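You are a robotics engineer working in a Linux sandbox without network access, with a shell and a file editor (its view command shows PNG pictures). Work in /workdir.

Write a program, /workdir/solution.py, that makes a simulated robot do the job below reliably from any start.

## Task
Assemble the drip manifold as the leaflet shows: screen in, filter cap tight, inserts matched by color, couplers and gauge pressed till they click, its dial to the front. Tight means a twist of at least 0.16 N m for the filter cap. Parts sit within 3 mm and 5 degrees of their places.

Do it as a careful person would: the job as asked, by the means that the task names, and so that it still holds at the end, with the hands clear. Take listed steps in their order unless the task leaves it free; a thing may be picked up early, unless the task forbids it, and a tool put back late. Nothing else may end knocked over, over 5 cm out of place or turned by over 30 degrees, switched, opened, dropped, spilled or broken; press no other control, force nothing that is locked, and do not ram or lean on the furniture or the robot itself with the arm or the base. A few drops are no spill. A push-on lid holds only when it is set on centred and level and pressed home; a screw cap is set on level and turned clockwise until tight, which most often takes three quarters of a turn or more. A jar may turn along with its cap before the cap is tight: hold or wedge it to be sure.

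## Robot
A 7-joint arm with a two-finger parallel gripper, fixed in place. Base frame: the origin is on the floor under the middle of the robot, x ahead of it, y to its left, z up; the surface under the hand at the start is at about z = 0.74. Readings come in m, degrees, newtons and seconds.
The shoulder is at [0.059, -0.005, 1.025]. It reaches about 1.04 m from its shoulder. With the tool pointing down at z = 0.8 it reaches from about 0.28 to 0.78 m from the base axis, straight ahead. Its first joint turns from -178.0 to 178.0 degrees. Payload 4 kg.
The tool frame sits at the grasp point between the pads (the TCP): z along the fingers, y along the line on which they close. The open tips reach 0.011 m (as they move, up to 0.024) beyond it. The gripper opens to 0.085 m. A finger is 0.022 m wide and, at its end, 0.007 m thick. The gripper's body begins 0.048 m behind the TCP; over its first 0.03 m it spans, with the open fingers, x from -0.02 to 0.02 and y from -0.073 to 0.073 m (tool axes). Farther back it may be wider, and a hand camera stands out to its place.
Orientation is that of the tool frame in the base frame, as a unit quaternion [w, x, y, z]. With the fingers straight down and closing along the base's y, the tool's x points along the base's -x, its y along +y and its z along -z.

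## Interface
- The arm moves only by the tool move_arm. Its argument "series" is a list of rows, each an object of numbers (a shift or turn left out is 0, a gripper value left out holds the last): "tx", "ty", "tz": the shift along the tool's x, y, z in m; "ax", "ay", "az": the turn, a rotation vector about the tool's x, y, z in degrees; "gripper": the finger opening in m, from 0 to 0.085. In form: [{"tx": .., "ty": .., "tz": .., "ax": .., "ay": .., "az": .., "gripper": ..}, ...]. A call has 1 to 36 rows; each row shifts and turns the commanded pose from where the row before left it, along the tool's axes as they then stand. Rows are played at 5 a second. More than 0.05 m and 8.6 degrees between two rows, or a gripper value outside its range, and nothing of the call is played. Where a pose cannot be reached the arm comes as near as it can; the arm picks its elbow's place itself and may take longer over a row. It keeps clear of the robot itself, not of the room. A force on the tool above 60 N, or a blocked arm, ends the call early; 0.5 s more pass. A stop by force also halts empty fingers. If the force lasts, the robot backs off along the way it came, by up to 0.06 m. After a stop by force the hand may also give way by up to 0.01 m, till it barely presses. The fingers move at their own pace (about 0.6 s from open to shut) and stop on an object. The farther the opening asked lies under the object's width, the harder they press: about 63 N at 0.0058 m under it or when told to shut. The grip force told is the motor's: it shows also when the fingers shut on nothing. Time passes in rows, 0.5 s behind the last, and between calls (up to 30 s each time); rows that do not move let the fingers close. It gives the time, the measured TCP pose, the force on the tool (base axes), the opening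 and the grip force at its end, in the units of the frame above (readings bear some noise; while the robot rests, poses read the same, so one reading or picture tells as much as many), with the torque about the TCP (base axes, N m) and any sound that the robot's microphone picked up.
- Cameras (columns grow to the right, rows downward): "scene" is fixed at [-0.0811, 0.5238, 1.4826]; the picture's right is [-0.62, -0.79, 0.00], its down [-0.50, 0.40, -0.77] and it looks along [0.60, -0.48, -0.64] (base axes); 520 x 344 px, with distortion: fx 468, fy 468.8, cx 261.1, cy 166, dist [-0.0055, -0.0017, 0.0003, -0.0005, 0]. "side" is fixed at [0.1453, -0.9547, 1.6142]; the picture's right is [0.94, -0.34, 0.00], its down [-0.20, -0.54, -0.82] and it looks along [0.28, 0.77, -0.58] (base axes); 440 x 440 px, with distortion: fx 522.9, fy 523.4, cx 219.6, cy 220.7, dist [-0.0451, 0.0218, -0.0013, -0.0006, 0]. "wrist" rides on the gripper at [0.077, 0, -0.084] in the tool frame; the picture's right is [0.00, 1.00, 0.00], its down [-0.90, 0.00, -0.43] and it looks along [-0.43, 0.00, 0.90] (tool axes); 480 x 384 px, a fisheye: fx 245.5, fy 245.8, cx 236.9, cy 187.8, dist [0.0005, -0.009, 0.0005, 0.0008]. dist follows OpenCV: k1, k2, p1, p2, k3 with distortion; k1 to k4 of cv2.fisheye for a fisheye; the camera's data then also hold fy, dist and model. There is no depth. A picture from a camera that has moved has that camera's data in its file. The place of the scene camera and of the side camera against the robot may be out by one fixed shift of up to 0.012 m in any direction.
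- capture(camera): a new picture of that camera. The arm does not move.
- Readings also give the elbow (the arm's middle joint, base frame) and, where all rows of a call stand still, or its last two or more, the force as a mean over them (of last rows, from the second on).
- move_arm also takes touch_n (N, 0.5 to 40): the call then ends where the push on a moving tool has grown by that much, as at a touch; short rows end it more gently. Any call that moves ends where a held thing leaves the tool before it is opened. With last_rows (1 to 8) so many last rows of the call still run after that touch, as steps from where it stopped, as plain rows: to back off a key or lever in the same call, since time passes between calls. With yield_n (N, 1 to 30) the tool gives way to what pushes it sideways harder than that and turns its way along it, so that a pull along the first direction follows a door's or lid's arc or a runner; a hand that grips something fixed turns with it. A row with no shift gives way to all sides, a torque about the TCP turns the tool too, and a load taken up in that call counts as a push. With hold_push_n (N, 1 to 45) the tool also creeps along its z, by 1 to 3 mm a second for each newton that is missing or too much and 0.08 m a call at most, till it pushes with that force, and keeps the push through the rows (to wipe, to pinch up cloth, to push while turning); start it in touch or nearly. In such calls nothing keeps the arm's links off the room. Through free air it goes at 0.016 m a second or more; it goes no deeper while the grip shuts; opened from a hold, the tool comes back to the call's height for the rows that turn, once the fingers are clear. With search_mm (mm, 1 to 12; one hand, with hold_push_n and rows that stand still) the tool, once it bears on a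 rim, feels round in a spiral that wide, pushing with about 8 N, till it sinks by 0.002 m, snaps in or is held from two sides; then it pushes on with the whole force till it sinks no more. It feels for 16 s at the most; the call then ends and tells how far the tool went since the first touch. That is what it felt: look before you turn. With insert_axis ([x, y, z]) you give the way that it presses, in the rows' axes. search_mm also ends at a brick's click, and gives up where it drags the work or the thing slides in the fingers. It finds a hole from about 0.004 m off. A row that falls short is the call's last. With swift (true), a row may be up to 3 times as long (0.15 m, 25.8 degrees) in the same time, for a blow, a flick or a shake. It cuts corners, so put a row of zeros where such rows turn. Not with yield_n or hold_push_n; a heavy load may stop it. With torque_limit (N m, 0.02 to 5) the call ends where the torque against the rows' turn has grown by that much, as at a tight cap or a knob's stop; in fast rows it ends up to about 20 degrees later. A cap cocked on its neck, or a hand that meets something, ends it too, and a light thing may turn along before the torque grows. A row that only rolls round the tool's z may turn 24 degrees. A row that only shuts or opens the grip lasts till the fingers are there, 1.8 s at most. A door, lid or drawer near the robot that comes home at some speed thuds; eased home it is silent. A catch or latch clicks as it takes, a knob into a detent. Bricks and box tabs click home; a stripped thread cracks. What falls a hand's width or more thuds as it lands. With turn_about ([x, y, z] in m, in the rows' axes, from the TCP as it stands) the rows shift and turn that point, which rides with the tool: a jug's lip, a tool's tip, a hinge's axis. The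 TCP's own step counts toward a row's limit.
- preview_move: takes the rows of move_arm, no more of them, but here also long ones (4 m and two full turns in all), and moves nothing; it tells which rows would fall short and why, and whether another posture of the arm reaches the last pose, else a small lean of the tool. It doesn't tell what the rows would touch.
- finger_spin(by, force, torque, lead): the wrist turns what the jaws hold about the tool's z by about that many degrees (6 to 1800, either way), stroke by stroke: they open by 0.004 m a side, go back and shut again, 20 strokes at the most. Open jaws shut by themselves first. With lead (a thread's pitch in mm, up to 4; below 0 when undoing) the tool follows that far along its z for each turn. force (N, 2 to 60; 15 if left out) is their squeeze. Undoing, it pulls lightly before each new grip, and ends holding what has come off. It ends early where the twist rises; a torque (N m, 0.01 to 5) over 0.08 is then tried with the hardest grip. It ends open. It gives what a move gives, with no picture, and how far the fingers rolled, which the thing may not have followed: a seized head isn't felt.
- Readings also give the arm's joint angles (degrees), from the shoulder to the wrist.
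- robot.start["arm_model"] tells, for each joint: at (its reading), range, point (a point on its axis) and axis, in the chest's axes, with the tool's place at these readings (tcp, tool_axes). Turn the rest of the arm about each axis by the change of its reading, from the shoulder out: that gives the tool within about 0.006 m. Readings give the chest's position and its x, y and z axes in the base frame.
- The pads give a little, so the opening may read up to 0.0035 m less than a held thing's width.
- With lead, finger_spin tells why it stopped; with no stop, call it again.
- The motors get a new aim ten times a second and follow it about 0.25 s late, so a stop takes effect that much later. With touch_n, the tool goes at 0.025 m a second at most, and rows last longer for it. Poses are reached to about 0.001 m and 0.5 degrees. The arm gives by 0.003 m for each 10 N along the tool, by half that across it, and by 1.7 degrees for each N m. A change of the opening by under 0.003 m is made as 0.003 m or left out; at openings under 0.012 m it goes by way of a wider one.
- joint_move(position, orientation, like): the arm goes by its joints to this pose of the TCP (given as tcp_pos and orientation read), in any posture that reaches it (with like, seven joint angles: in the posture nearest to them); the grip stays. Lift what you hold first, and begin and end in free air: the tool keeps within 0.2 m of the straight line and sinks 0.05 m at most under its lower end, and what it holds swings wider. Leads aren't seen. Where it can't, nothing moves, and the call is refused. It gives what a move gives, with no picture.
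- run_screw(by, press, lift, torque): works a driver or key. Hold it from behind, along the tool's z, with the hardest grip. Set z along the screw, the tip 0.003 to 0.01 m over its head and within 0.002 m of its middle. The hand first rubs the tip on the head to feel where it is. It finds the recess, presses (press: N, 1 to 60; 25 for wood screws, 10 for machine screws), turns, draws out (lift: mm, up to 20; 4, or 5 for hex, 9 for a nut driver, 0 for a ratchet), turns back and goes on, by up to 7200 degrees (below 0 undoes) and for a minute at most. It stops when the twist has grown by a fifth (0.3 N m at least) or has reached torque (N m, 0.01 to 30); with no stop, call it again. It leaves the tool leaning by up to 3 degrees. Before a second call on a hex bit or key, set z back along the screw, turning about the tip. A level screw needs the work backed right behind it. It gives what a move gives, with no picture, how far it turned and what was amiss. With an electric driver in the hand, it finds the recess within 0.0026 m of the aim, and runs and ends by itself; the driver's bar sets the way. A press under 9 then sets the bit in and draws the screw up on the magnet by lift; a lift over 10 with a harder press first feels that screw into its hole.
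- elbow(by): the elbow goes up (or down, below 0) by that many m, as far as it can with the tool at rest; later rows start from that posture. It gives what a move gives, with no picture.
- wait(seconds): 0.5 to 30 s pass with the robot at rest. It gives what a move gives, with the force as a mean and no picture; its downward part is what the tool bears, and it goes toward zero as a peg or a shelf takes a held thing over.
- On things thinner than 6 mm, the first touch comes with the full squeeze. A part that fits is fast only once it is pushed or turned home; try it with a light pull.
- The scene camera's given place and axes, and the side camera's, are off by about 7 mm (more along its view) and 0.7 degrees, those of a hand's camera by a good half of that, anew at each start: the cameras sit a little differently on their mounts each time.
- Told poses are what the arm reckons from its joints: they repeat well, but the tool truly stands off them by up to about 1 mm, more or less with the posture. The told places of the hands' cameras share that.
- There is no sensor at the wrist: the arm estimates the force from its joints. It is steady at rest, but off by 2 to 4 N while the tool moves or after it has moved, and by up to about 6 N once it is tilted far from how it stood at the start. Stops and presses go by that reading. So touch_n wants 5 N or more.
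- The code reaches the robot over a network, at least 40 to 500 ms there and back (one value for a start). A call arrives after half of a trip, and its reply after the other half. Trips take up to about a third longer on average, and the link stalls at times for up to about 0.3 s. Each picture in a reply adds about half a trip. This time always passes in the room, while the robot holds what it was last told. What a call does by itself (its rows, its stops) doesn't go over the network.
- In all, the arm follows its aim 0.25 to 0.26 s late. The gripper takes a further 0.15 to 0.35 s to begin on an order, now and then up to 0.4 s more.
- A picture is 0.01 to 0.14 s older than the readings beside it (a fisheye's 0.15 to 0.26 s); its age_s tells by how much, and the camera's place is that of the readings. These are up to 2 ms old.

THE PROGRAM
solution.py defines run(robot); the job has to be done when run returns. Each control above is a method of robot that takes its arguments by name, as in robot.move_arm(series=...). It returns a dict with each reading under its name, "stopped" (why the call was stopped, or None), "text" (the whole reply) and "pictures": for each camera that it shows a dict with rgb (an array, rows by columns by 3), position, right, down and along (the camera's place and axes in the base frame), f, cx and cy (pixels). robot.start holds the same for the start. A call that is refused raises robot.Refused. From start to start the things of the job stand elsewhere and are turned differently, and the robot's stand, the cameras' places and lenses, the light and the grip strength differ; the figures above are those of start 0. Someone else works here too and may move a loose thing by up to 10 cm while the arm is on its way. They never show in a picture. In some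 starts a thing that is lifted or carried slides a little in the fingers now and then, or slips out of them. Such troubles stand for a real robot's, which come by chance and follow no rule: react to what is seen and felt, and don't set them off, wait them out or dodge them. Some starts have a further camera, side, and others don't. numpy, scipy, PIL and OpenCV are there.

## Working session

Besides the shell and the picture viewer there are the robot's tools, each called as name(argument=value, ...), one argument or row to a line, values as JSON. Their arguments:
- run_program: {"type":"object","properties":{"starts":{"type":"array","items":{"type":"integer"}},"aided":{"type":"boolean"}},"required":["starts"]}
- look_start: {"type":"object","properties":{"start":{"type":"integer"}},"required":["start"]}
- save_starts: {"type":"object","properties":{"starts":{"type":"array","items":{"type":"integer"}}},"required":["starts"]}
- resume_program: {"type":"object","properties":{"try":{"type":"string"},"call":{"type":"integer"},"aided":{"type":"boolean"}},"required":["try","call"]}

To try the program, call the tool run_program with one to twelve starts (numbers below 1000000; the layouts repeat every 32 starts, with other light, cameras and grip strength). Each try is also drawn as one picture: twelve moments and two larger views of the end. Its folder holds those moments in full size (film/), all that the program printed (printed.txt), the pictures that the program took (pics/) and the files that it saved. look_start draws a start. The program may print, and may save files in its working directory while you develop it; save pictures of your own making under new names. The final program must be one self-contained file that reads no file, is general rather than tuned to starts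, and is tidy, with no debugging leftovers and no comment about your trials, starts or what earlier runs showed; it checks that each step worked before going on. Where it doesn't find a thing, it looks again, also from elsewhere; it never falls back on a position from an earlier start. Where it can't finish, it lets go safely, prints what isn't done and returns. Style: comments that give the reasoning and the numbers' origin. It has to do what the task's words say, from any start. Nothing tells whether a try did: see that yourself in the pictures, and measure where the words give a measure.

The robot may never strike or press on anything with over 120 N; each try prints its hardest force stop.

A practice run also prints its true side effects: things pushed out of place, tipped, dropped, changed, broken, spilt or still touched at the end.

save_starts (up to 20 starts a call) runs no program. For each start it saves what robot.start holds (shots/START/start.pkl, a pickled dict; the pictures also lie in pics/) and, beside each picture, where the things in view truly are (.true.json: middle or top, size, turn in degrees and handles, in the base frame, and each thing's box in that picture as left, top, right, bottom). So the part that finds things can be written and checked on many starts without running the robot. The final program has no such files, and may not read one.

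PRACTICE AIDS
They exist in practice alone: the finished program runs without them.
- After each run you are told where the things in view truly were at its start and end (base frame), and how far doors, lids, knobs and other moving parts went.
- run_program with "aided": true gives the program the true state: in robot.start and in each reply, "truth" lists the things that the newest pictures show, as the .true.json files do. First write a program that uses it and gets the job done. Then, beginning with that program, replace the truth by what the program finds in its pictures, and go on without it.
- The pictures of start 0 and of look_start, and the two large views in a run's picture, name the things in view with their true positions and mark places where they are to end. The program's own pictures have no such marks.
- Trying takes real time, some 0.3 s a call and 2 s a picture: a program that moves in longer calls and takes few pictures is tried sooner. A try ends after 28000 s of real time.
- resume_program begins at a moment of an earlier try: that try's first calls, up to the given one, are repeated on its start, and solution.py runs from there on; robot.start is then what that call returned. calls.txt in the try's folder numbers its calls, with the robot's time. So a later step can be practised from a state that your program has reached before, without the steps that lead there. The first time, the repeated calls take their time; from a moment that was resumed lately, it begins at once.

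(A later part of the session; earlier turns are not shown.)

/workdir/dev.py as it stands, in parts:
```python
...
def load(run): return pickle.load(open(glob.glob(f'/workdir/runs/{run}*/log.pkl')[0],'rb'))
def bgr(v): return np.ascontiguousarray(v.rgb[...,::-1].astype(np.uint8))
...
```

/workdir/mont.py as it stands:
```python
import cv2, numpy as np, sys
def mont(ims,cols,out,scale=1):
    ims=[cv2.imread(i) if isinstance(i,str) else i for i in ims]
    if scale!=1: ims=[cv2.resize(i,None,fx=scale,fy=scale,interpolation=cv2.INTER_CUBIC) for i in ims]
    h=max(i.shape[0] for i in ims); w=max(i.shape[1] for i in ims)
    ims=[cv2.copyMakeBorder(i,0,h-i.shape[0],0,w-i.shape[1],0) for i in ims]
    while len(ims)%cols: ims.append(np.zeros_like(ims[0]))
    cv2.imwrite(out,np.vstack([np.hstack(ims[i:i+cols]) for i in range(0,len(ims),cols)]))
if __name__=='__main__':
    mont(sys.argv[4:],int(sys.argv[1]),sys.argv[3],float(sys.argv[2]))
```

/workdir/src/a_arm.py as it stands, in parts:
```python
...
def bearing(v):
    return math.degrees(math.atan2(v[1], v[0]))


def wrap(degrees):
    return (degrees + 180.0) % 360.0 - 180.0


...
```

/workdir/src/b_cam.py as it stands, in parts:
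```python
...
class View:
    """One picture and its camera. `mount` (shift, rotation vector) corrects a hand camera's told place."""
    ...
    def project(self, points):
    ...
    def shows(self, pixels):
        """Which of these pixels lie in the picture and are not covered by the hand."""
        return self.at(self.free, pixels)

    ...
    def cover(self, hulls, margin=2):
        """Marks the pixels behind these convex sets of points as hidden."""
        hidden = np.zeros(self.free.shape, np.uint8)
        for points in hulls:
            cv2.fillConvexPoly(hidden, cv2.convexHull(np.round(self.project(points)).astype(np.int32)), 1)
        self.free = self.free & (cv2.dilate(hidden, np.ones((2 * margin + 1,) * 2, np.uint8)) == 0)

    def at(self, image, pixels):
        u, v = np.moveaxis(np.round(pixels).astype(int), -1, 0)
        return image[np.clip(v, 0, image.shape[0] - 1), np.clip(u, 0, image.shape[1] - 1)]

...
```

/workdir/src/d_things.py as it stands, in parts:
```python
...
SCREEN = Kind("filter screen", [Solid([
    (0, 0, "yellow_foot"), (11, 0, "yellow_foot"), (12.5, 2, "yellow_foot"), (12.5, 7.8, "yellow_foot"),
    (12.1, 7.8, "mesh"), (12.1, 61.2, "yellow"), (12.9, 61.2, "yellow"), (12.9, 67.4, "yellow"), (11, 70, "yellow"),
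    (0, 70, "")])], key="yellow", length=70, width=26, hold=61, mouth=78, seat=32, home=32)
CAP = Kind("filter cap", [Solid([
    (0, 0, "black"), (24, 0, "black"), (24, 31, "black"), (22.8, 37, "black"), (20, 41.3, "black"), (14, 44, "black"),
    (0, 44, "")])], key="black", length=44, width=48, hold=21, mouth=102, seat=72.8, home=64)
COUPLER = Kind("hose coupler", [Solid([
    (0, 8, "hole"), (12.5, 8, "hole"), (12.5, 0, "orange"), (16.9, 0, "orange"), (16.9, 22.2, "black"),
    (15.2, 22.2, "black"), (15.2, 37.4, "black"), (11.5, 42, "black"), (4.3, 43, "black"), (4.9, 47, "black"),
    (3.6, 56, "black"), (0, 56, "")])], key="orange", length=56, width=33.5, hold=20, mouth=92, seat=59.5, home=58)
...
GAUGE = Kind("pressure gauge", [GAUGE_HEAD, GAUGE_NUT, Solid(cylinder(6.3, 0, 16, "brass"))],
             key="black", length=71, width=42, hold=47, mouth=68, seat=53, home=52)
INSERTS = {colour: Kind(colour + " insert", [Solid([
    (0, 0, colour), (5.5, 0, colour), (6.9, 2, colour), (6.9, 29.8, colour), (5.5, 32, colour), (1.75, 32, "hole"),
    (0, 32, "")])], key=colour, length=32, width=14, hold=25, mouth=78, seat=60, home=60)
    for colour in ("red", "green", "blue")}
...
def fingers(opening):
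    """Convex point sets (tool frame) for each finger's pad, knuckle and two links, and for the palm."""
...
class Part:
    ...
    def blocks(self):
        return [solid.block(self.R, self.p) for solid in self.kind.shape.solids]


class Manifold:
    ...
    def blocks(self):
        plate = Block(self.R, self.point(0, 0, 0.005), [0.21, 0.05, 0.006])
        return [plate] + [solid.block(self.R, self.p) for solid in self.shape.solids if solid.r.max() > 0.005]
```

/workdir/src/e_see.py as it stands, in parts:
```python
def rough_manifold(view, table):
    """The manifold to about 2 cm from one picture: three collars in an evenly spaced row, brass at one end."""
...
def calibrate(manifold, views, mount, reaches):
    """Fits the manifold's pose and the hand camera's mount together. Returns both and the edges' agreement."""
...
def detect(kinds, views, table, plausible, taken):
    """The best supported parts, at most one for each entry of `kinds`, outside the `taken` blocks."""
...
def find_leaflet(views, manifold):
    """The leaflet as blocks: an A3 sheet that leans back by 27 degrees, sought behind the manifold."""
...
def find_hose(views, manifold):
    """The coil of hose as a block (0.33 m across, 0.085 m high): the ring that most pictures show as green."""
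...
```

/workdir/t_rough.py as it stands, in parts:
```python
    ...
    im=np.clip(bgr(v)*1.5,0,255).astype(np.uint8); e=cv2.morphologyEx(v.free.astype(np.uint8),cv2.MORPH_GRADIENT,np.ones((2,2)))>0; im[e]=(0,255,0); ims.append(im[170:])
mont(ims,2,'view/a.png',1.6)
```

run_program(
  starts=[1,2,3,4,5,6,7,9,12,15,16,19],
  aided=true,
)

```text
start 1: the program ran to its end; ended at 77 s after 37 calls; force stops 0; side effects: none; picture: runs/009_start1/film.png
truly, at the start (base frame, m): filter screen middle [0.458, 0.407, 0.775], turned -82.0 degrees; red flow insert middle [0.597, -0.134, 0.761], turned -83.0 degrees; green flow insert middle [0.506, -0.145, 0.761], turned -83.0 degrees; blue flow insert middle [0.552, -0.139, 0.761], turned -83.0 degrees; filter cap middle [0.629, 0.399, 0.762], turned -174.0 degrees; pressure gauge middle [0.649, -0.128, 0.781], turned -83.0 degrees; hose coupler middle [0.457, -0.236, 0.768], turned -85.0 degrees; hose coupler middle [0.64, -0.239, 0.768], turned -89.0 degrees; hose coupler middle [0.705, -0.273, 0.756], turned -96.0 degrees; parts holder middle [0.577, -0.136, 0.751], turned -83.0 degrees
truly, at the end (base frame, m): filter screen middle [0.458, 0.407, 0.775], turned -82.0 degrees; red flow insert middle [0.597, -0.134, 0.761], turned -83.0 degrees; green flow insert middle [0.506, -0.145, 0.761], turned -83.0 degrees; blue flow insert middle [0.552, -0.139, 0.761], turned -83.0 degrees; filter cap middle [0.629, 0.399, 0.762], turned -174.0 degrees; pressure gauge middle [0.649, -0.128, 0.781], turned -83.0 degrees; hose coupler middle [0.457, -0.236, 0.768], turned -85.0 degrees; hose coupler middle [0.64, -0.239, 0.768], turned -89.0 degrees; hose coupler middle [0.705, -0.273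, 0.756], turned -96.0 degrees; drip manifold middle [0.59, 0.14, 0.779], turned -90.0 degrees; leaflet middle [0.865, 0.045, 0.873], turned -98.0 degrees; coiled hose middle [0.915, 0.55, 0.782], turned -60.0 degrees
[0.5881 0.1391 0.7388] -90.04425041608536 0.679920477137177
calls 38 pics 12 cpu 2

start 2: the program ran to its end; ended at 9 s after 4 calls; force stops 0; side effects: none; picture: runs/009_start2/film.png
truly, at the start (base frame, m): filter screen middle [0.541, 0.429, 0.775], turned 55.0 degrees; red flow insert middle [0.7, -0.032, 0.761], turned -90.0 degrees; green flow insert middle [0.608, -0.032, 0.761], turned -90.0 degrees; blue flow insert middle [0.654, -0.032, 0.761], turned -90.0 degrees; filter cap middle [0.699, 0.517, 0.762], turned -87.0 degrees; pressure gauge middle [0.752, -0.032, 0.781], turned -90.0 degrees; hose coupler middle [0.54, -0.109, 0.768], turned -83.0 degrees; hose coupler middle [0.644, -0.117, 0.756], turned 127.0 degrees; hose coupler middle [0.752, -0.128, 0.756], turned 177.0 degrees; drip manifold middle [0.64, 0.24, 0.779], turned -90.0 degrees
truly, at the end (base frame, m): filter screen middle [0.541, 0.429, 0.775], turned 55.0 degrees; red flow insert middle [0.7, -0.032, 0.761], turned -90.0 degrees; green flow insert middle [0.608, -0.032, 0.761], turned -90.0 degrees; blue flow insert middle [0.654, -0.032, 0.761], turned -90.0 degrees; filter cap middle [0.699, 0.517, 0.762], turned -87.0 degrees; pressure gauge middle [0.752, -0.032, 0.781], turned -90.0 degrees; hose coupler middle [0.54, -0.109, 0.768], turned -83.0 degrees; hose coupler middle [0.644, -0.117, 0.756], turned 127.0 degrees; hose coupler middle [0.752, -0.128, 0.756], turned 177.0 degrees; drip manifold middle [0.64,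 0.24, 0.779], turned -90.0 degrees; parts holder middle [0.68, -0.032, 0.751], turned -90.0 degrees
[0.6394 0.2479 0.7413] -89.83618359346211 0.7145669291338582
Traceback (most recent call last):
  File "solution.py", line 855, in run
    try: _run(robot)
         ~~~~^^^^^^^
  File "solution.py", line 824, in run
    arm.travel(m.point(x, y, z), hand(m.yaw + side, lean), unknown)
    ~~~~~~~~~~^^^^^^^^^^^^^^^^^^^^^^^^^^^^^^^^^^^^^^^^^^^^^^^^^^^^^
  File "solution.py", line 793, in travel
    raise Trouble("a pose is out of reach")
<run_path>.Trouble: a pose is out of reach

calls 5 pics 1 cpu 0

start 3: the program ran to its end; ended at 10 s after 4 calls; force stops 0; side effects: none; picture: runs/009_start3/film.png
truly, at the start (base frame, m): filter screen middle [0.469, 0.443, 0.775], turned -102.0 degrees; red flow insert middle [0.649, -0.023, 0.761], turned -86.0 degrees; green flow insert middle [0.557, -0.029, 0.761], turned -86.0 degrees; blue flow insert middle [0.603, -0.026, 0.761], turned -86.0 degrees; filter cap middle [0.636, 0.556, 0.762], turned -120.0 degrees; pressure gauge middle [0.701, -0.019, 0.781], turned -86.0 degrees; hose coupler middle [0.464, -0.037, 0.768], turned -77.0 degrees; hose coupler middle [0.536, -0.113, 0.768], turned -60.0 degrees; hose coupler middle [0.665, -0.131, 0.756], turned -115.0 degrees; drip manifold middle [0.59, 0.24, 0.779], turned -90.0 degrees; parts holder middle [0.629, -0.024, 0.751], turned -86.0 degrees
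truly, at the end (base frame, m): filter screen middle [0.469, 0.443, 0.775], turned -102.0 degrees; red flow insert middle [0.649, -0.023, 0.761], turned -86.0 degrees; green flow insert middle [0.557, -0.029, 0.761], turned -86.0 degrees; blue flow insert middle [0.603, -0.026, 0.761], turned -86.0 degrees; filter cap middle [0.636, 0.556, 0.762], turned -120.0 degrees; pressure gauge middle [0.701, -0.019, 0.781], turned -86.0 degrees; hose coupler middle [0.464, -0.037, 0.768], turned -77.0 degrees; hose coupler middle [0.536, -0.113, 0.768], turned -60.0 degrees; hose coupler middle [0.665, -0.131, 0.756], turned -115.0 degrees; drip manifold middle [0.59, 0.24, 0.779], turned -90.0 degrees; parts holder middle [0.629, -0.024, 0.751], turned -86.0 degrees; leaflet middle [0.893, 0.16, 0.873], turned -76.0 degrees
[0.5911 0.2415 0.7387] -89.49174651484357 0.6812749003984063
Traceback (most recent call last):
  File "solution.py", line 855, in run
    try: _run(robot)
         ~~~~^^^^^^^
  File "solution.py", line 824, in run
    arm.travel(m.point(x, y, z), hand(m.yaw + side, lean), unknown)
    ~~~~~~~~~~^^^^^^^^^^^^^^^^^^^^^^^^^^^^^^^^^^^^^^^^^^^^^^^^^^^^^
  File "solution.py", line 793, in travel
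    raise Trouble("a pose is out of reach")
<run_path>.Trouble: a pose is out of reach

calls 5 pics 1 cpu 0

start 4: the program ran to its end; ended at 67 s after 34 calls; force stops 0; side effects: none; picture: runs/009_start4/film.png
truly, at the start (base frame, m): filter screen middle [0.508, 0.425, 0.775], turned -66.0 degrees; red flow insert middle [0.661, -0.13, 0.761], turned -91.0 degrees; green flow insert middle [0.569, -0.128, 0.761], turned -91.0 degrees; blue flow insert middle [0.615, -0.129, 0.761], turned -91.0 degrees; filter cap middle [0.688, 0.444, 0.762], turned -68.0 degrees; pressure gauge middle [0.713, -0.131, 0.781], turned -91.0 degrees; hose coupler middle [0.555, -0.209, 0.756], turned -96.0 degrees; hose coupler middle [0.592, -0.266, 0.768], turned -97.0 degrees; hose coupler middle [0.741, -0.254, 0.756], turned -29.0 degrees; parts holder middle [0.641, -0.129, 0.751], turned -91.0 degrees
truly, at the end (base frame, m): filter screen middle [0.508, 0.425, 0.775], turned -66.0 degrees; red flow insert middle [0.661, -0.13, 0.761], turned -91.0 degrees; green flow insert middle [0.569, -0.128, 0.761], turned -91.0 degrees; blue flow insert middle [0.615, -0.129, 0.761], turned -91.0 degrees; filter cap middle [0.688, 0.444, 0.762], turned -68.0 degrees; pressure gauge middle [0.713, -0.131, 0.781], turned -91.0 degrees; hose coupler middle [0.555, -0.209, 0.756], turned -96.0 degrees; hose coupler middle [0.592, -0.266, 0.768], turned -97.0 degrees; hose coupler middle [0.741, -0.254, 0.756], turned -29.0 degrees; drip manifold middle [0.64, 0.14, 0.779], turned -90.0 degrees; coiled hose middle [0.965, 0.55, 0.782], turned -60.0 degrees
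[0.6402 0.1442 0.7359] -89.57113021520253 0.6982248520710059
-0.2 0.0 0.17 0 -10 a pose is out of reach
calls 35 pics 11 cpu 2

start 5: the program ran to its end; ended at 77 s after 37 calls; force stops 0; side effects: none; picture: runs/009_start5/film.png
truly, at the start (base frame, m): filter screen middle [0.491, 0.408, 0.775], turned -4.0 degrees; red flow insert middle [0.67, -0.123, 0.761], turned -92.0 degrees; green flow insert middle [0.578, -0.12, 0.761], turned -92.0 degrees; blue flow insert middle [0.624, -0.122, 0.761], turned -92.0 degrees; filter cap middle [0.616, 0.402, 0.762], turned -80.0 degrees; pressure gauge middle [0.722, -0.125, 0.781], turned -92.0 degrees; hose coupler middle [0.463, -0.158, 0.768], turned -77.0 degrees; hose coupler middle [0.628, -0.238, 0.756], turned -128.0 degrees; hose coupler middle [0.742, -0.237, 0.768], turned -111.0 degrees; drip manifold middle [0.59, 0.14, 0.779], turned -90.0 degrees; parts holder middle [0.65, -0.123, 0.751], turned -92.0 degrees
truly, at the end (base frame, m): filter screen middle [0.491, 0.408, 0.775], turned -4.0 degrees; red flow insert middle [0.67, -0.123, 0.761], turned -92.0 degrees; green flow insert middle [0.578, -0.12, 0.761], turned -92.0 degrees; blue flow insert middle [0.624, -0.122, 0.761], turned -92.0 degrees; filter cap middle [0.616, 0.402, 0.762], turned -80.0 degrees; pressure gauge middle [0.722, -0.125, 0.781], turned -92.0 degrees; hose coupler middle [0.463, -0.158, 0.768], turned -77.0 degrees; hose coupler middle [0.628, -0.238, 0.756], turned -128.0 degrees; hose coupler middle [0.742, -0.237, 0.768], turned -111.0 degrees; drip manifold middle [0.59, 0.14, 0.779], turned -90.0 degrees; coiled hose middle [0.915, 0.55, 0.782], turned -60.0 degrees; leaflet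 middle [0.906, 0.029, 0.873], turned -77.0 degrees
[0.5924 0.1411 0.7405] -89.61900861176034 0.7514450867052023
calls 38 pics 12 cpu 2

start 6: the program ran to its end; ended at 75 s after 37 calls; force stops 0; side effects: none; picture: runs/009_start6/film.png
truly, at the start (base frame, m): filter screen middle [0.458, -0.226, 0.775], turned -106.0 degrees; red flow insert middle [0.24, -0.645, 0.761], turned -142.0 degrees; green flow insert middle [0.184, -0.572, 0.761], turned -142.0 degrees; blue flow insert middle [0.212, -0.609, 0.761], turned -142.0 degrees; filter cap middle [0.647, -0.272, 0.762], turned -135.0 degrees; pressure gauge middle [0.272, -0.686, 0.781], turned -142.0 degrees; hose coupler middle [0.133, -0.501, 0.768], turned -145.0 degrees; hose coupler middle [0.144, -0.684, 0.756], turned 133.0 degrees; hose coupler middle [0.259, -0.762, 0.768], turned -138.0 degrees; drip manifold middle [0.41, -0.424, 0.779], turned -135.0 degrees; parts holder middle [0.228, -0.629, 0.751], turned -142.0 degrees
truly, at the end (base frame, m): filter screen middle [0.458, -0.226, 0.775], turned -106.0 degrees; red flow insert middle [0.24, -0.645, 0.761], turned -142.0 degrees; green flow insert middle [0.184, -0.572, 0.761], turned -142.0 degrees; blue flow insert middle [0.212, -0.609, 0.761], turned -142.0 degrees; filter cap middle [0.647, -0.272, 0.762], turned -135.0 degrees; pressure gauge middle [0.272, -0.686, 0.781], turned -142.0 degrees; hose coupler middle [0.133, -0.501, 0.768], turned -145.0 degrees; hose coupler middle [0.144, -0.684, 0.756], turned 133.0 degrees; hose coupler middle [0.259, -0.762, 0.768], turned -138.0 degrees; drip manifold middle [0.41, -0.424, 0.779], turned -135.0 degrees; leaflet middle [0.568, -0.673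, 0.873], turned -139.0 degrees; coiled hose middle [0.93, -0.364, 0.782], turned -105.0 degrees
[ 0.4081 -0.4205  0.7336] -135.69657988518514 0.6605316973415133
calls 38 pics 12 cpu 2

start 7: the program ran to its end; ended at 63 s after 34 calls; force stops 0; side effects: none; picture: runs/009_start7/film.png
truly, at the start (base frame, m): filter screen middle [0.561, 0.508, 0.775], turned 16.0 degrees; red flow insert middle [0.625, -0.073, 0.761], turned -92.0 degrees; green flow insert middle [0.533, -0.07, 0.761], turned -92.0 degrees; blue flow insert middle [0.579, -0.071, 0.761], turned -92.0 degrees; filter cap middle [0.633, 0.459, 0.762], turned -99.0 degrees; pressure gauge middle [0.677, -0.075, 0.781], turned -92.0 degrees; hose coupler middle [0.57, -0.179, 0.768], turned -83.0 degrees; hose coupler middle [0.626, -0.191, 0.768], turned -80.0 degrees; hose coupler middle [0.769, -0.139, 0.768], turned -62.0 degrees; parts holder middle [0.605, -0.072, 0.751], turned -92.0 degrees; drip manifold middle [0.59, 0.19, 0.779], turned -90.0 degrees
truly, at the end (base frame, m): filter screen middle [0.561, 0.508, 0.775], turned 16.0 degrees; red flow insert middle [0.625, -0.073, 0.761], turned -92.0 degrees; green flow insert middle [0.533, -0.07, 0.761], turned -92.0 degrees; blue flow insert middle [0.579, -0.071, 0.761], turned -92.0 degrees; filter cap middle [0.633, 0.459, 0.762], turned -99.0 degrees; pressure gauge middle [0.677, -0.075, 0.781], turned -92.0 degrees; hose coupler middle [0.57, -0.179, 0.768], turned -83.0 degrees; hose coupler middle [0.626, -0.191, 0.768], turned -80.0 degrees; hose coupler middle [0.769, -0.139, 0.768], turned -62.0 degrees; drip manifold middle [0.59, 0.19, 0.779], turned -90.0 degrees; coiled hose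 middle [0.915, 0.6, 0.782], turned -60.0 degrees; leaflet middle [0.882, 0.137, 0.873], turned -96.0 degrees
[0.5881 0.1936 0.7416] -90.44931316363794 0.7021696252465484
-0.2 0.0 0.17 0 -10 a pose is out of reach
calls 35 pics 11 cpu 2

start 9: the program ran to its end; ended at 79 s after 37 calls; force stops 0; side effects: none; picture: runs/009_start9/film.png
truly, at the start (base frame, m): filter screen middle [0.625, 0.238, 0.775], turned -82.0 degrees; red flow insert middle [0.51, -0.181, 0.761], turned -82.0 degrees; green flow insert middle [0.418, -0.194, 0.761], turned -82.0 degrees; blue flow insert middle [0.464, -0.187, 0.761], turned -82.0 degrees; filter cap middle [0.588, 0.348, 0.762], turned -102.0 degrees; pressure gauge middle [0.561, -0.174, 0.781], turned -82.0 degrees; hose coupler middle [0.446, -0.275, 0.768], turned -107.0 degrees; hose coupler middle [0.658, -0.143, 0.768], turned -114.0 degrees; hose coupler middle [0.699, -0.271, 0.768], turned -109.0 degrees; parts holder middle [0.49, -0.184, 0.751], turned -82.0 degrees
truly, at the end (base frame, m): filter screen middle [0.625, 0.238, 0.775], turned -82.0 degrees; red flow insert middle [0.51, -0.181, 0.761], turned -82.0 degrees; green flow insert middle [0.418, -0.194, 0.761], turned -82.0 degrees; blue flow insert middle [0.464, -0.187, 0.761], turned -82.0 degrees; filter cap middle [0.588, 0.348, 0.762], turned -102.0 degrees; pressure gauge middle [0.561, -0.174, 0.781], turned -82.0 degrees; hose coupler middle [0.446, -0.275, 0.768], turned -107.0 degrees; hose coupler middle [0.658, -0.143, 0.768], turned -114.0 degrees; hose coupler middle [0.699, -0.271, 0.768], turned -109.0 degrees; drip manifold middle [0.54, 0.09, 0.779], turned -90.0 degrees; coiled hose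 middle [0.865, 0.5, 0.782], turned -60.0 degrees; leaflet middle [0.838, 0.003, 0.873], turned -79.0 degrees
[0.5453 0.0907 0.7408] -89.79209359570318 0.7191235059760956
calls 38 pics 12 cpu 2

start 12: the program ran to its end; ended at 76 s after 37 calls; force stops 0; side effects: none; picture: runs/009_start12/film.png
truly, at the start (base frame, m): filter screen middle [0.414, 0.293, 0.775], turned -118.0 degrees; red flow insert middle [0.558, -0.136, 0.761], turned -87.0 degrees; green flow insert middle [0.466, -0.141, 0.761], turned -87.0 degrees; blue flow insert middle [0.512, -0.138, 0.761], turned -87.0 degrees; filter cap middle [0.521, 0.468, 0.762], turned -66.0 degrees; pressure gauge middle [0.61, -0.134, 0.781], turned -87.0 degrees; hose coupler middle [0.41, -0.138, 0.768], turned -88.0 degrees; hose coupler middle [0.522, -0.252, 0.756], turned 73.0 degrees; hose coupler middle [0.621, -0.267, 0.768], turned -106.0 degrees; parts holder middle [0.538, -0.137, 0.751], turned -87.0 degrees; drip manifold middle [0.54, 0.14, 0.779], turned -90.0 degrees; leaflet middle [0.814, 0.054, 0.873], turned -93.0 degrees
truly, at the end (base frame, m): filter screen middle [0.414, 0.293, 0.775], turned -118.0 degrees; red flow insert middle [0.558, -0.136, 0.761], turned -87.0 degrees; green flow insert middle [0.466, -0.141, 0.761], turned -87.0 degrees; blue flow insert middle [0.512, -0.138, 0.761], turned -87.0 degrees; filter cap middle [0.521, 0.468, 0.762], turned -66.0 degrees; pressure gauge middle [0.61, -0.134, 0.781], turned -87.0 degrees; hose coupler middle [0.41, -0.138, 0.768], turned -88.0 degrees; hose coupler middle [0.522, -0.252, 0.756], turned 73.0 degrees; hose coupler middle [0.621, -0.267, 0.768], turned -106.0 degrees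; drip manifold middle [0.54, 0.14, 0.779], turned -90.0 degrees; leaflet middle [0.814, 0.054, 0.873], turned -93.0 degrees; coiled hose middle [0.865, 0.55, 0.782], turned -60.0 degrees
[0.5401 0.1446 0.7377] -90.08595333073883 0.6835699797160243
calls 38 pics 12 cpu 2

start 15: the program ran to its end; ended at 65 s after 34 calls; force stops 0; side effects: none; picture: runs/009_start15/film.png
truly, at the start (base frame, m): filter screen middle [0.525, 0.397, 0.775], turned -18.0 degrees; red flow insert middle [0.705, -0.124, 0.761], turned -94.0 degrees; green flow insert middle [0.613, -0.117, 0.761], turned -94.0 degrees; blue flow insert middle [0.659, -0.121, 0.761], turned -94.0 degrees; filter cap middle [0.671, 0.412, 0.762], turned -86.0 degrees; pressure gauge middle [0.757, -0.128, 0.781], turned -94.0 degrees; hose coupler middle [0.587, -0.224, 0.768], turned -61.0 degrees; hose coupler middle [0.67, -0.233, 0.756], turned 24.0 degrees; hose coupler middle [0.738, -0.198, 0.768], turned -65.0 degrees; drip manifold middle [0.64, 0.14, 0.779], turned -90.0 degrees
truly, at the end (base frame, m): filter screen middle [0.525, 0.397, 0.775], turned -18.0 degrees; red flow insert middle [0.705, -0.124, 0.761], turned -94.0 degrees; green flow insert middle [0.613, -0.117, 0.761], turned -94.0 degrees; blue flow insert middle [0.659, -0.121, 0.761], turned -94.0 degrees; filter cap middle [0.671, 0.412, 0.762], turned -86.0 degrees; pressure gauge middle [0.757, -0.128, 0.781], turned -94.0 degrees; hose coupler middle [0.587, -0.224, 0.768], turned -61.0 degrees; hose coupler middle [0.67, -0.233, 0.756], turned 24.0 degrees; hose coupler middle [0.738, -0.198, 0.768], turned -65.0 degrees; drip manifold middle [0.64, 0.14, 0.779], turned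 -90.0 degrees; coiled hose middle [0.965, 0.55, 0.782], turned -60.0 degrees
[0.645  0.1399 0.7413] -90.3425062601607 0.71484375
-0.2 0.0 0.17 0 -10 a pose is out of reach
calls 35 pics 11 cpu 2

start 16: the program ran to its end; ended at 94 s after 37 calls; force stops 0; side effects: none; picture: runs/009_start16/film.png
truly, at the start (base frame, m): filter screen middle [0.419, 0.361, 0.775], turned -66.0 degrees; red flow insert middle [0.586, -0.116, 0.761], turned -87.0 degrees; green flow insert middle [0.494, -0.122, 0.761], turned -87.0 degrees; blue flow insert middle [0.54, -0.119, 0.761], turned -87.0 degrees; filter cap middle [0.59, 0.414, 0.762], turned 180.0 degrees; pressure gauge middle [0.638, -0.113, 0.781], turned -87.0 degrees; hose coupler middle [0.395, -0.187, 0.768], turned -56.0 degrees; hose coupler middle [0.498, -0.267, 0.768], turned -57.0 degrees; hose coupler middle [0.669, -0.21, 0.768], turned -62.0 degrees; parts holder middle [0.566, -0.118, 0.751], turned -87.0 degrees; drip manifold middle [0.54, 0.14, 0.779], turned -90.0 degrees; leaflet middle [0.834, -0.015, 0.873], turned -93.0 degrees
truly, at the end (base frame, m): filter screen middle [0.419, 0.361, 0.775], turned -66.0 degrees; red flow insert middle [0.586, -0.116, 0.761], turned -87.0 degrees; green flow insert middle [0.494, -0.122, 0.761], turned -87.0 degrees; blue flow insert middle [0.54, -0.119, 0.761], turned -87.0 degrees; filter cap middle [0.59, 0.414, 0.762], turned 180.0 degrees; pressure gauge middle [0.638, -0.113, 0.781], turned -87.0 degrees; hose coupler middle [0.395, -0.187, 0.768], turned -56.0 degrees; hose coupler middle [0.498, -0.267, 0.768], turned -57.0 degrees; hose coupler middle [0.669, -0.21, 0.768], turned -62.0 degrees;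 drip manifold middle [0.54, 0.14, 0.779], turned -90.0 degrees; coiled hose middle [0.865, 0.55, 0.782], turned -60.0 degrees
[0.5452 0.1452 0.7433] -90.2716179948162 0.6826923076923077
calls 38 pics 12 cpu 2

start 19: the program ran to its end; ended at 82 s after 39 calls; force stops 0; side effects: none; picture: runs/009_start19/film.png
truly, at the start (base frame, m): filter screen middle [0.541, 0.261, 0.775], turned -98.0 degrees; red flow insert middle [0.662, -0.175, 0.761], turned -93.0 degrees; green flow insert middle [0.57, -0.17, 0.761], turned -93.0 degrees; blue flow insert middle [0.616, -0.173, 0.761], turned -93.0 degrees; filter cap middle [0.647, 0.417, 0.762], turned -72.0 degrees; pressure gauge middle [0.714, -0.178, 0.781], turned -93.0 degrees; hose coupler middle [0.488, -0.235, 0.756], turned 35.0 degrees; hose coupler middle [0.628, -0.314, 0.768], turned -56.0 degrees; hose coupler middle [0.701, -0.3, 0.768], turned -121.0 degrees; drip manifold middle [0.64, 0.09, 0.779], turned -90.0 degrees
truly, at the end (base frame, m): filter screen middle [0.541, 0.261, 0.775], turned -98.0 degrees; red flow insert middle [0.662, -0.175, 0.761], turned -93.0 degrees; green flow insert middle [0.57, -0.17, 0.761], turned -93.0 degrees; blue flow insert middle [0.616, -0.173, 0.761], turned -93.0 degrees; filter cap middle [0.647, 0.417, 0.762], turned -72.0 degrees; pressure gauge middle [0.714, -0.178, 0.781], turned -93.0 degrees; hose coupler middle [0.488, -0.235, 0.756], turned 35.0 degrees; hose coupler middle [0.628, -0.314, 0.768], turned -56.0 degrees; hose coupler middle [0.701, -0.3, 0.768], turned -121.0 degrees; drip manifold middle [0.64, 0.09, 0.779], turned -90.0 degrees; coiled hose middle [0.965, 0.5, 0.782], turned -60.0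 degrees; leaflet middle [0.962, 0.014, 0.873], turned -93.0 degrees
[0.6418 0.0927 0.7386] -89.52210479518492 0.7455621301775148
calls 40 pics 12 cpu 2
```

```bash
cd /workdir; cat >> dev.py <<'E'
def runlog(run,s): return pickle.load(open(glob.glob(f'/workdir/runs/{run}*_start{s}/log.pkl')[0],'rb'))
def pics(L,mount=None):
    out=[];op=0.085
    for i,(name,kw,r) in enumerate(L):
        if isinstance(r,dict) and 'opening' in r: op=min(r['opening'],0.085)
        if name=='capture' and 'wrist' in r['pictures']:
            v=View(r['pictures']['wrist'],mount); v.cover([f@v.tool.T+v.tcp for f in fingers(op)],4); v.index=i; v.truth=r.get('truth'); out.append(v)
    return out
def things(L):
    out={}
    for name,kw,r in L:
        for t in (r.get('truth') or []) if isinstance(r,dict) else []: out[(t['name'],tuple(t['centre']))]=t
    return list(out.values())
def draw(v,blocks,scale=1):
    im=bgr(v).copy()
    for b in blocks:
        if len(b.half)==3:
            C=np.array(list(itertools.product((-1,1),repeat=3)))*b.half
            segs=[np.linspace(a,c,12) for a,c in itertools.combinations(C,2) if (a!=c).sum()==1]
        else:
            a=np.linspace(0,2*np.pi,30); segs=[np.c_[b.half[0]*np.cos(a),b.half[0]*np.sin(a),0*a+z*b.half[1]] for z in (-1,1)]
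        for sg in segs: cv2.polylines(im,[np.round(v.project(sg@b.R.T+b.centre)*8).astype(np.int32)],False,(255,0,255),1,cv2.LINE_AA,3)
    return im
E
cat > t_survey.py <<'E'
from dev import *
ims=[]
for s in (1,4,5,6,7,9,12,15,16,19):
    L=runlog('009',s); V=pics(L); T=things(L); t0=time.time()
    m=rough_manifold(V[0],0.74); m,_,_=calibrate(m,V[:1],np.zeros(6),(12,8,5,3,2))
    m,mount,agree=calibrate(m,V,np.zeros(6),(10,6,4,3,2,2))
    t1=time.time()
    print(s,'man',m.p,round(m.yaw,2),'mount',(mount[:3]*1000).round(1),np.degrees(mount[3:]).round(2),round(agree,2))
    lf=find_leaflet(V[:3],m); hs=find_hose(V,m); t2=time.time()
    tl=[t for t in T if t['name']=='leaflet'][0]; th=[t for t in T if 'hose' in t['name'] and 'coil' in t['name']][0]
    foot=lf[0].centre-lf[0].R[:,2]*0.1485
    print('   leaflet',(foot+lf[1].R[:,1]*0.0965-tl['centre'])[:2].round(3),round(bearing(lf[1].R[:,0])-tl['yaw'],1),'hose',[(h.centre-th['centre']).round(3) for h in hs])
    kinds=[SCREEN,CAP,GAUGE,*INSERTS.values()]+[COUPLER]*3
    P=detect(kinds,V,m.p[2],lambda p: np.linalg.norm(p-m.p)<0.6,m.blocks()+lf+hs)
    o=[]
    for p in P:
        t=min(T,key=lambda t:np.linalg.norm(t['centre']-p.middle))
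        o.append('%s/%d %.2f %s%s'%(p.kind.name.split()[p.kind not in INSERTS.values()],p.kind.rests.index(p.rest),p.score,((p.middle-t['centre'])*1000).round().astype(int),' %.0f'%wrap(p.yaw-t['yaw']) if p.rest.turns else ''))
    print('  ',len(P),'; '.join(o)); print('   time %.1f %.1f %.1f'%(t1-t0,t2-t1,time.time()-t2))
    if s==5: ims=[draw(v,lf+hs+[b for p in P for b in p.blocks()]) for v in V]
mont(ims,4,'view/a.png')
E
python3 t_survey.py
```

```text
1 man [0.5887 0.1397 0.7406] -90.01 mount [ 4.  -2.7 -0.9] [ 0.11 -0.33  0.03] 0.65
   leaflet [0.002 0.002] 1.0 hose []
   8 coupler/0 0.77 [-2 -2  1]; coupler/1 0.78 [-1  0  1] -170; coupler/0 0.69 [-1  0  1]; blue/0 0.62 [-2 -1  1]; red/0 0.62 [-1 -1  1]; green/0 0.55 [-2  1  1]; screen/0 0.54 [-1 -1  1]; cap/1 0.36 [  0 -15   3] -79
   time 1.7 1.1 13.1
4 man [0.6404 0.1413 0.7398] -89.9 mount [ 4.6  1.3 -4.6] [ 0.28 -0.53  0.25] 0.64
   leaflet [0.004 0.006] 0.1 hose []
   8 cap/0 0.64 [0 2 0]; coupler/0 0.62 [1 1 0]; red/0 0.60 [0 1 0]; blue/0 0.53 [1 1 0]; green/0 0.53 [1 1 0]; screen/0 0.50 [0 1 0]; coupler/1 0.57 [2 0 1] -180; coupler/1 0.49 [-1 -1  1] 180
   time 1.4 1.2 13.8
5 man [0.5905 0.1403 0.7398] -89.94 mount [-3.7 -1.2  0.3] [0.05 0.16 0.17] 0.68
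   leaflet [0.004 0.007] 1.1 hose []
   8 coupler/0 0.75 [ 1 -1  0]; red/0 0.69 [1 0 0]; coupler/0 0.69 [1 0 0]; coupler/1 0.72 [1 1 1] 179; blue/0 0.64 [1 0 0]; screen/0 0.57 [0 0 0]; green/0 0.55 [1 0 0]; cap/2 0.36 [ -2 -20   0]
   time 1.5 1.1 15.8
6 man [ 0.4086 -0.4243  0.7403] -135.17 mount [  3.   -1.4 -10.1] [-0.17  0.58 -0.62] 0.65
   leaflet [ 0.001 -0.002] -0.2 hose []
   8 cap/0 0.74 [-2  0  0]; coupler/0 0.70 [-2  1  0]; red/0 0.65 [-1  2  0]; coupler/0 0.65 [-1  1  0]; coupler/1 0.72 [-2  1  1] 180; blue/0 0.57 [-1  2  0]; screen/0 0.55 [-1 -1  0]; green/0 0.50 [-1  1  0]
   time 1.5 1.0 16.2
7 man [0.5897 0.1916 0.7396] -89.85 mount [-0.4 -0.5  3.5] [-0.11  0.1  -0.61] 0.68
   leaflet [0.005 0.002] 0.1 hose []
   8 coupler/0 0.85 [-1  3  0]; coupler/0 0.80 [1 2 0]; coupler/0 0.77 [1 2 0]; screen/0 0.71 [-2  1  0]; red/0 0.65 [0 2 0]; cap/0 0.63 [-1  2  0]; green/0 0.58 [0 2 0]; blue/0 0.55 [0 1 0]
   time 1.3 1.0 13.5
9 man [0.5397 0.0897 0.7405] -89.95 mount [-6.  -2.8 -0.4] [-0.21  0.15  0.07] 0.67
   leaflet [0.004 0.004] -0.9 hose []
   8 screen/0 0.84 [-1  0  0]; coupler/0 0.76 [ 0 -1  0]; coupler/0 0.73 [0 0 0]; coupler/0 0.71 [0 0 0]; blue/0 0.67 [ 0 -1  0]; red/0 0.63 [ 0 -1  0]; green/0 0.59 [1 0 0]; cap/0 0.53 [ 1 -1  0]
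   time 1.2 0.9 15.4
12 man [0.5401 0.1404 0.7388] -90.1 mount [ 0.4  0.5 -2.5] [-0.33  0.03 -0.2 ] 0.66
   leaflet [0.005 0.003] -0.1 hose []
   8 screen/0 0.78 [ 1  0 -1]; coupler/0 0.67 [ 0  0 -1]; coupler/0 0.63 [ 1  0 -1]; red/0 0.62 [ 1 -1 -1]; blue/0 0.62 [ 0  0 -1]; coupler/1 0.65 [0 0 0] 179; green/0 0.56 [ 0  0 -1]; cap/0 0.51 [ 1  0 -1]
   time 1.5 1.0 13.1
15 man [0.6402 0.1407 0.74  ] -89.96 mount [-3.3 -2.1  2.3] [ 0.42 -0.26 -0.32] 0.64
   leaflet [0.007 0.006] 0.0 hose []
   8 coupler/0 0.62 [1 0 0]; coupler/0 0.61 [1 1 0]; red/0 0.57 [ 0 -1  0]; cap/0 0.57 [0 1 0]; blue/0 0.52 [1 0 0]; green/0 0.49 [0 0 0]; coupler/1 0.56 [ 2 -2  1] -179; screen/0 0.47 [0 1 0]
   time 1.4 1.2 12.7
16 man [0.5406 0.1397 0.74  ] -90.05 mount [-6.7  2.   3.8] [-0.08 -0.11 -0.25] 0.67
   leaflet [0.007 0.002] -0.1 hose []
   8 cap/0 0.82 [1 1 0]; coupler/0 0.73 [ 0 -1  0]; coupler/0 0.72 [ 0 -1  0]; screen/0 0.72 [0 0 0]; coupler/0 0.70 [ 0 -1  0]; red/0 0.68 [ 0 -1  0]; green/0 0.64 [1 0 0]; blue/0 0.62 [ 0 -1  0]
   time 1.6 1.1 13.6
19 man [0.6406 0.0919 0.7395] -89.81 mount [-1.4 -1.5 -2.3] [-0.24  0.14  0.26] 0.68
   leaflet [0.005 0.004] 1.2 hose []
   8 coupler/0 0.78 [ 2  2 -1]; coupler/0 0.75 [ 1  2 -1]; cap/0 0.73 [ 0  3 -1]; screen/0 0.71 [ 0  1 -1]; red/0 0.70 [ 1  2 -1]; green/0 0.63 [ 2  2 -1]; coupler/1 0.69 [1 0 0] 180; blue/0 0.52 [ 1  3 -1]
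   time 1.4 1.0 13.1
```

View /workdir/view/a.png

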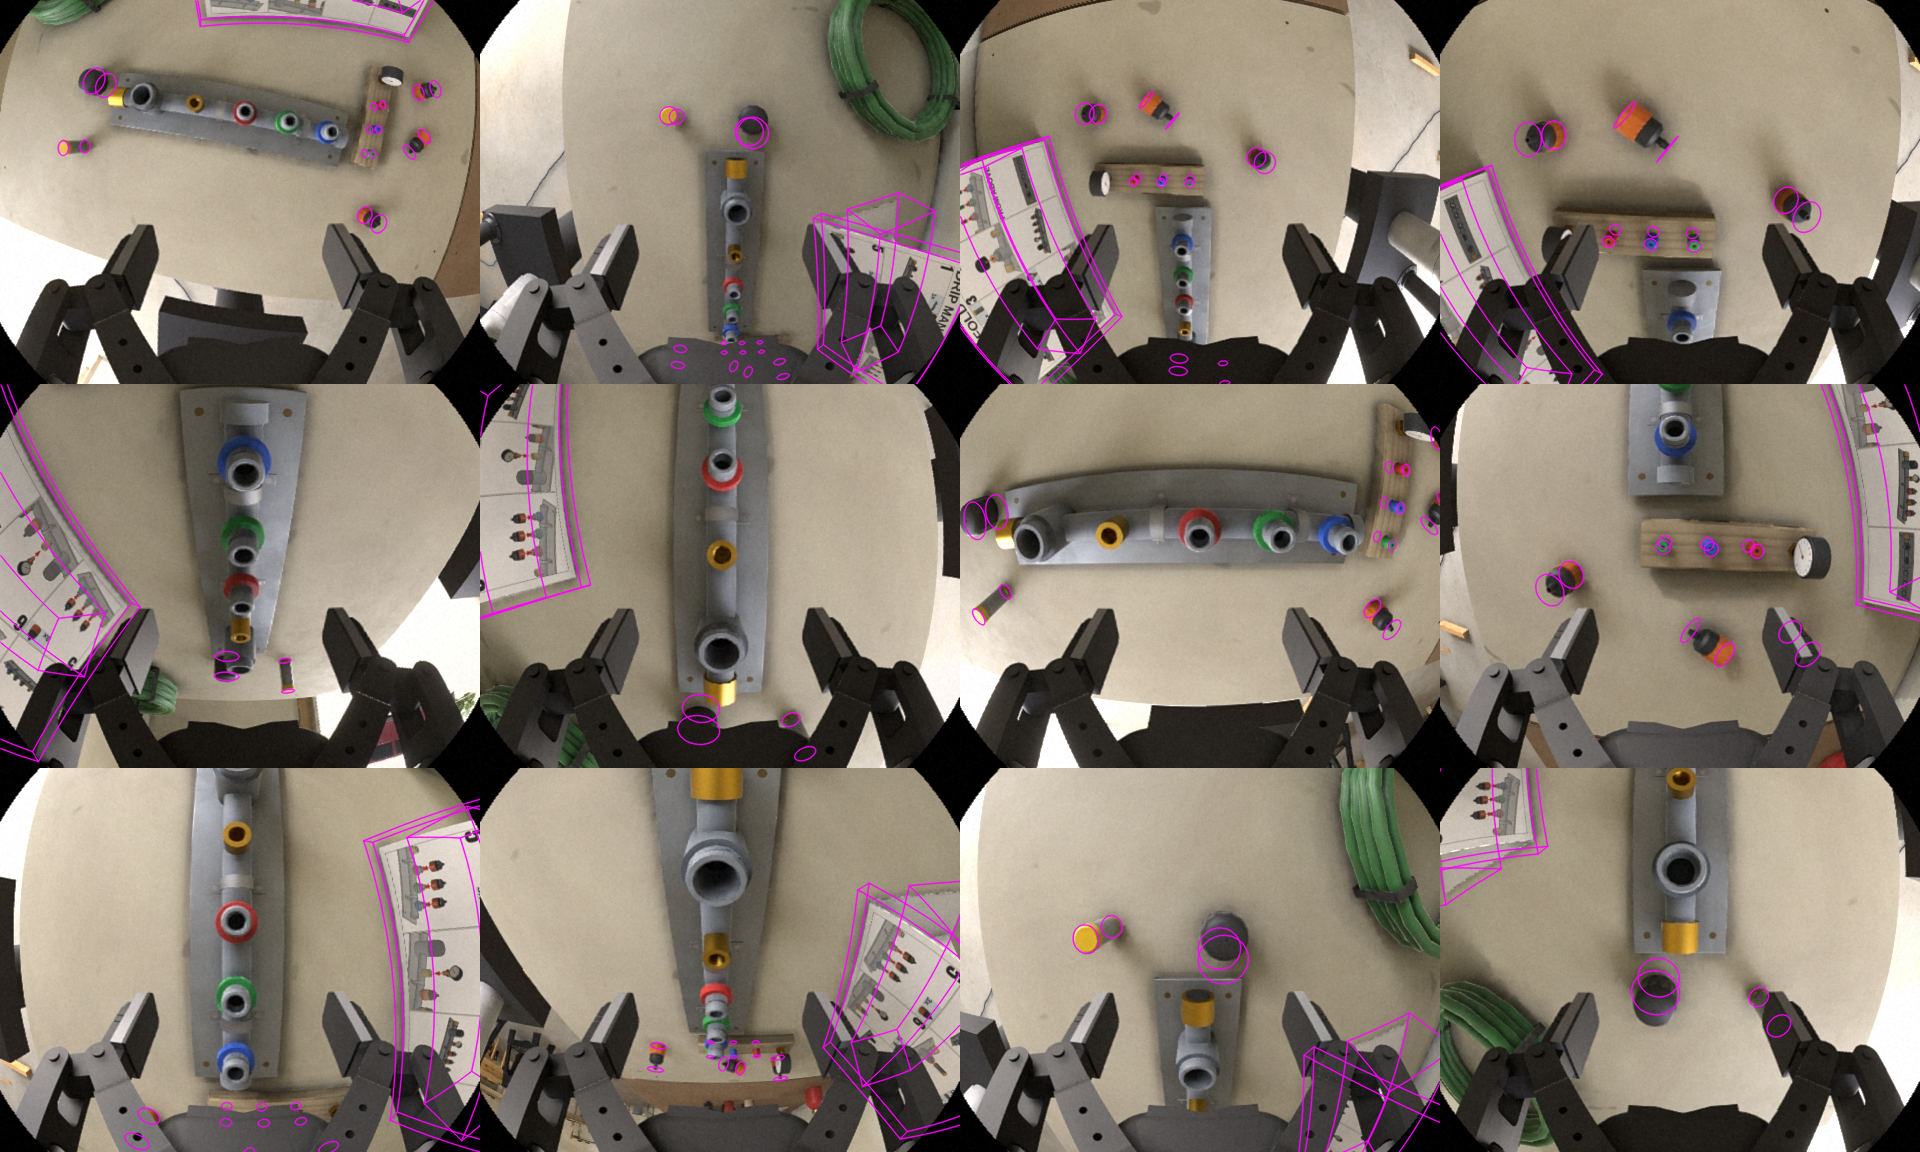

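```bash
cd /workdir; cat >> dev.py <<'E'
PAL=np.array([(128,128,128),(0,0,0),(255,255,255),(0,0,255),(0,128,255),(0,255,255),(0,200,0),(255,0,0)],np.uint8)
def classes(v): 
    im=PAL[v.looks].copy(); im[~v.free]=(60,0,60); return im
E
python3 - <<'E'
from dev import *
ims=[]
for s,i in ((5,1),(5,10),(5,7),(1,10),(1,3),(15,1),(15,7),(4,2)):
    V=pics(runlog('009',s)); v=V[i]; ims+=[bgr(v),classes(v)]
    T=things(runlog('009',s))
    for t in T:
        if t['name'] in('filter cap',):
            px=v.project(np.array(t['centre'])+[0,0,0.015])
            if v.shows(px): print(s,i,t['name'],v.at(v.shade,px),v.at(v.warmth,px),v.table_level)
        if 'coiled' in t['name']:
            a=np.linspace(0,6.28,30); px=v.project(np.array(t['centre'])+np.c_[0.14*np.cos(a),0.14*np.sin(a),0*a+0.02]); px=px[v.shows(px)]
            if len(px): print(s,i,'hose',np.median(v.at(v.rgb,px),0),np.median(v.at(v.warmth,px)),np.median(v.at(v.shade,px)))
mont(ims,4,'view/a.png')
E
```

```text
5 1 filter cap -0.98310304 -0.13340384 147.893798828125
5 1 hose [59. 86. 54.] 0.082178 -0.7653734
5 10 filter cap -0.99168044 -0.14270586 163.8658447265625
5 10 hose [ 71. 105.  61.] 0.10876554 -0.7042127
1 10 filter cap -0.9898107 -0.13456321 144.4800262451172
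1 10 hose [67. 96. 67.] 0.07266241 -0.64266986
15 1 filter cap -1.0028731 -0.13200748 135.19546508789062
15 1 hose [50. 74. 45.] 0.10058612 -0.81763124
```

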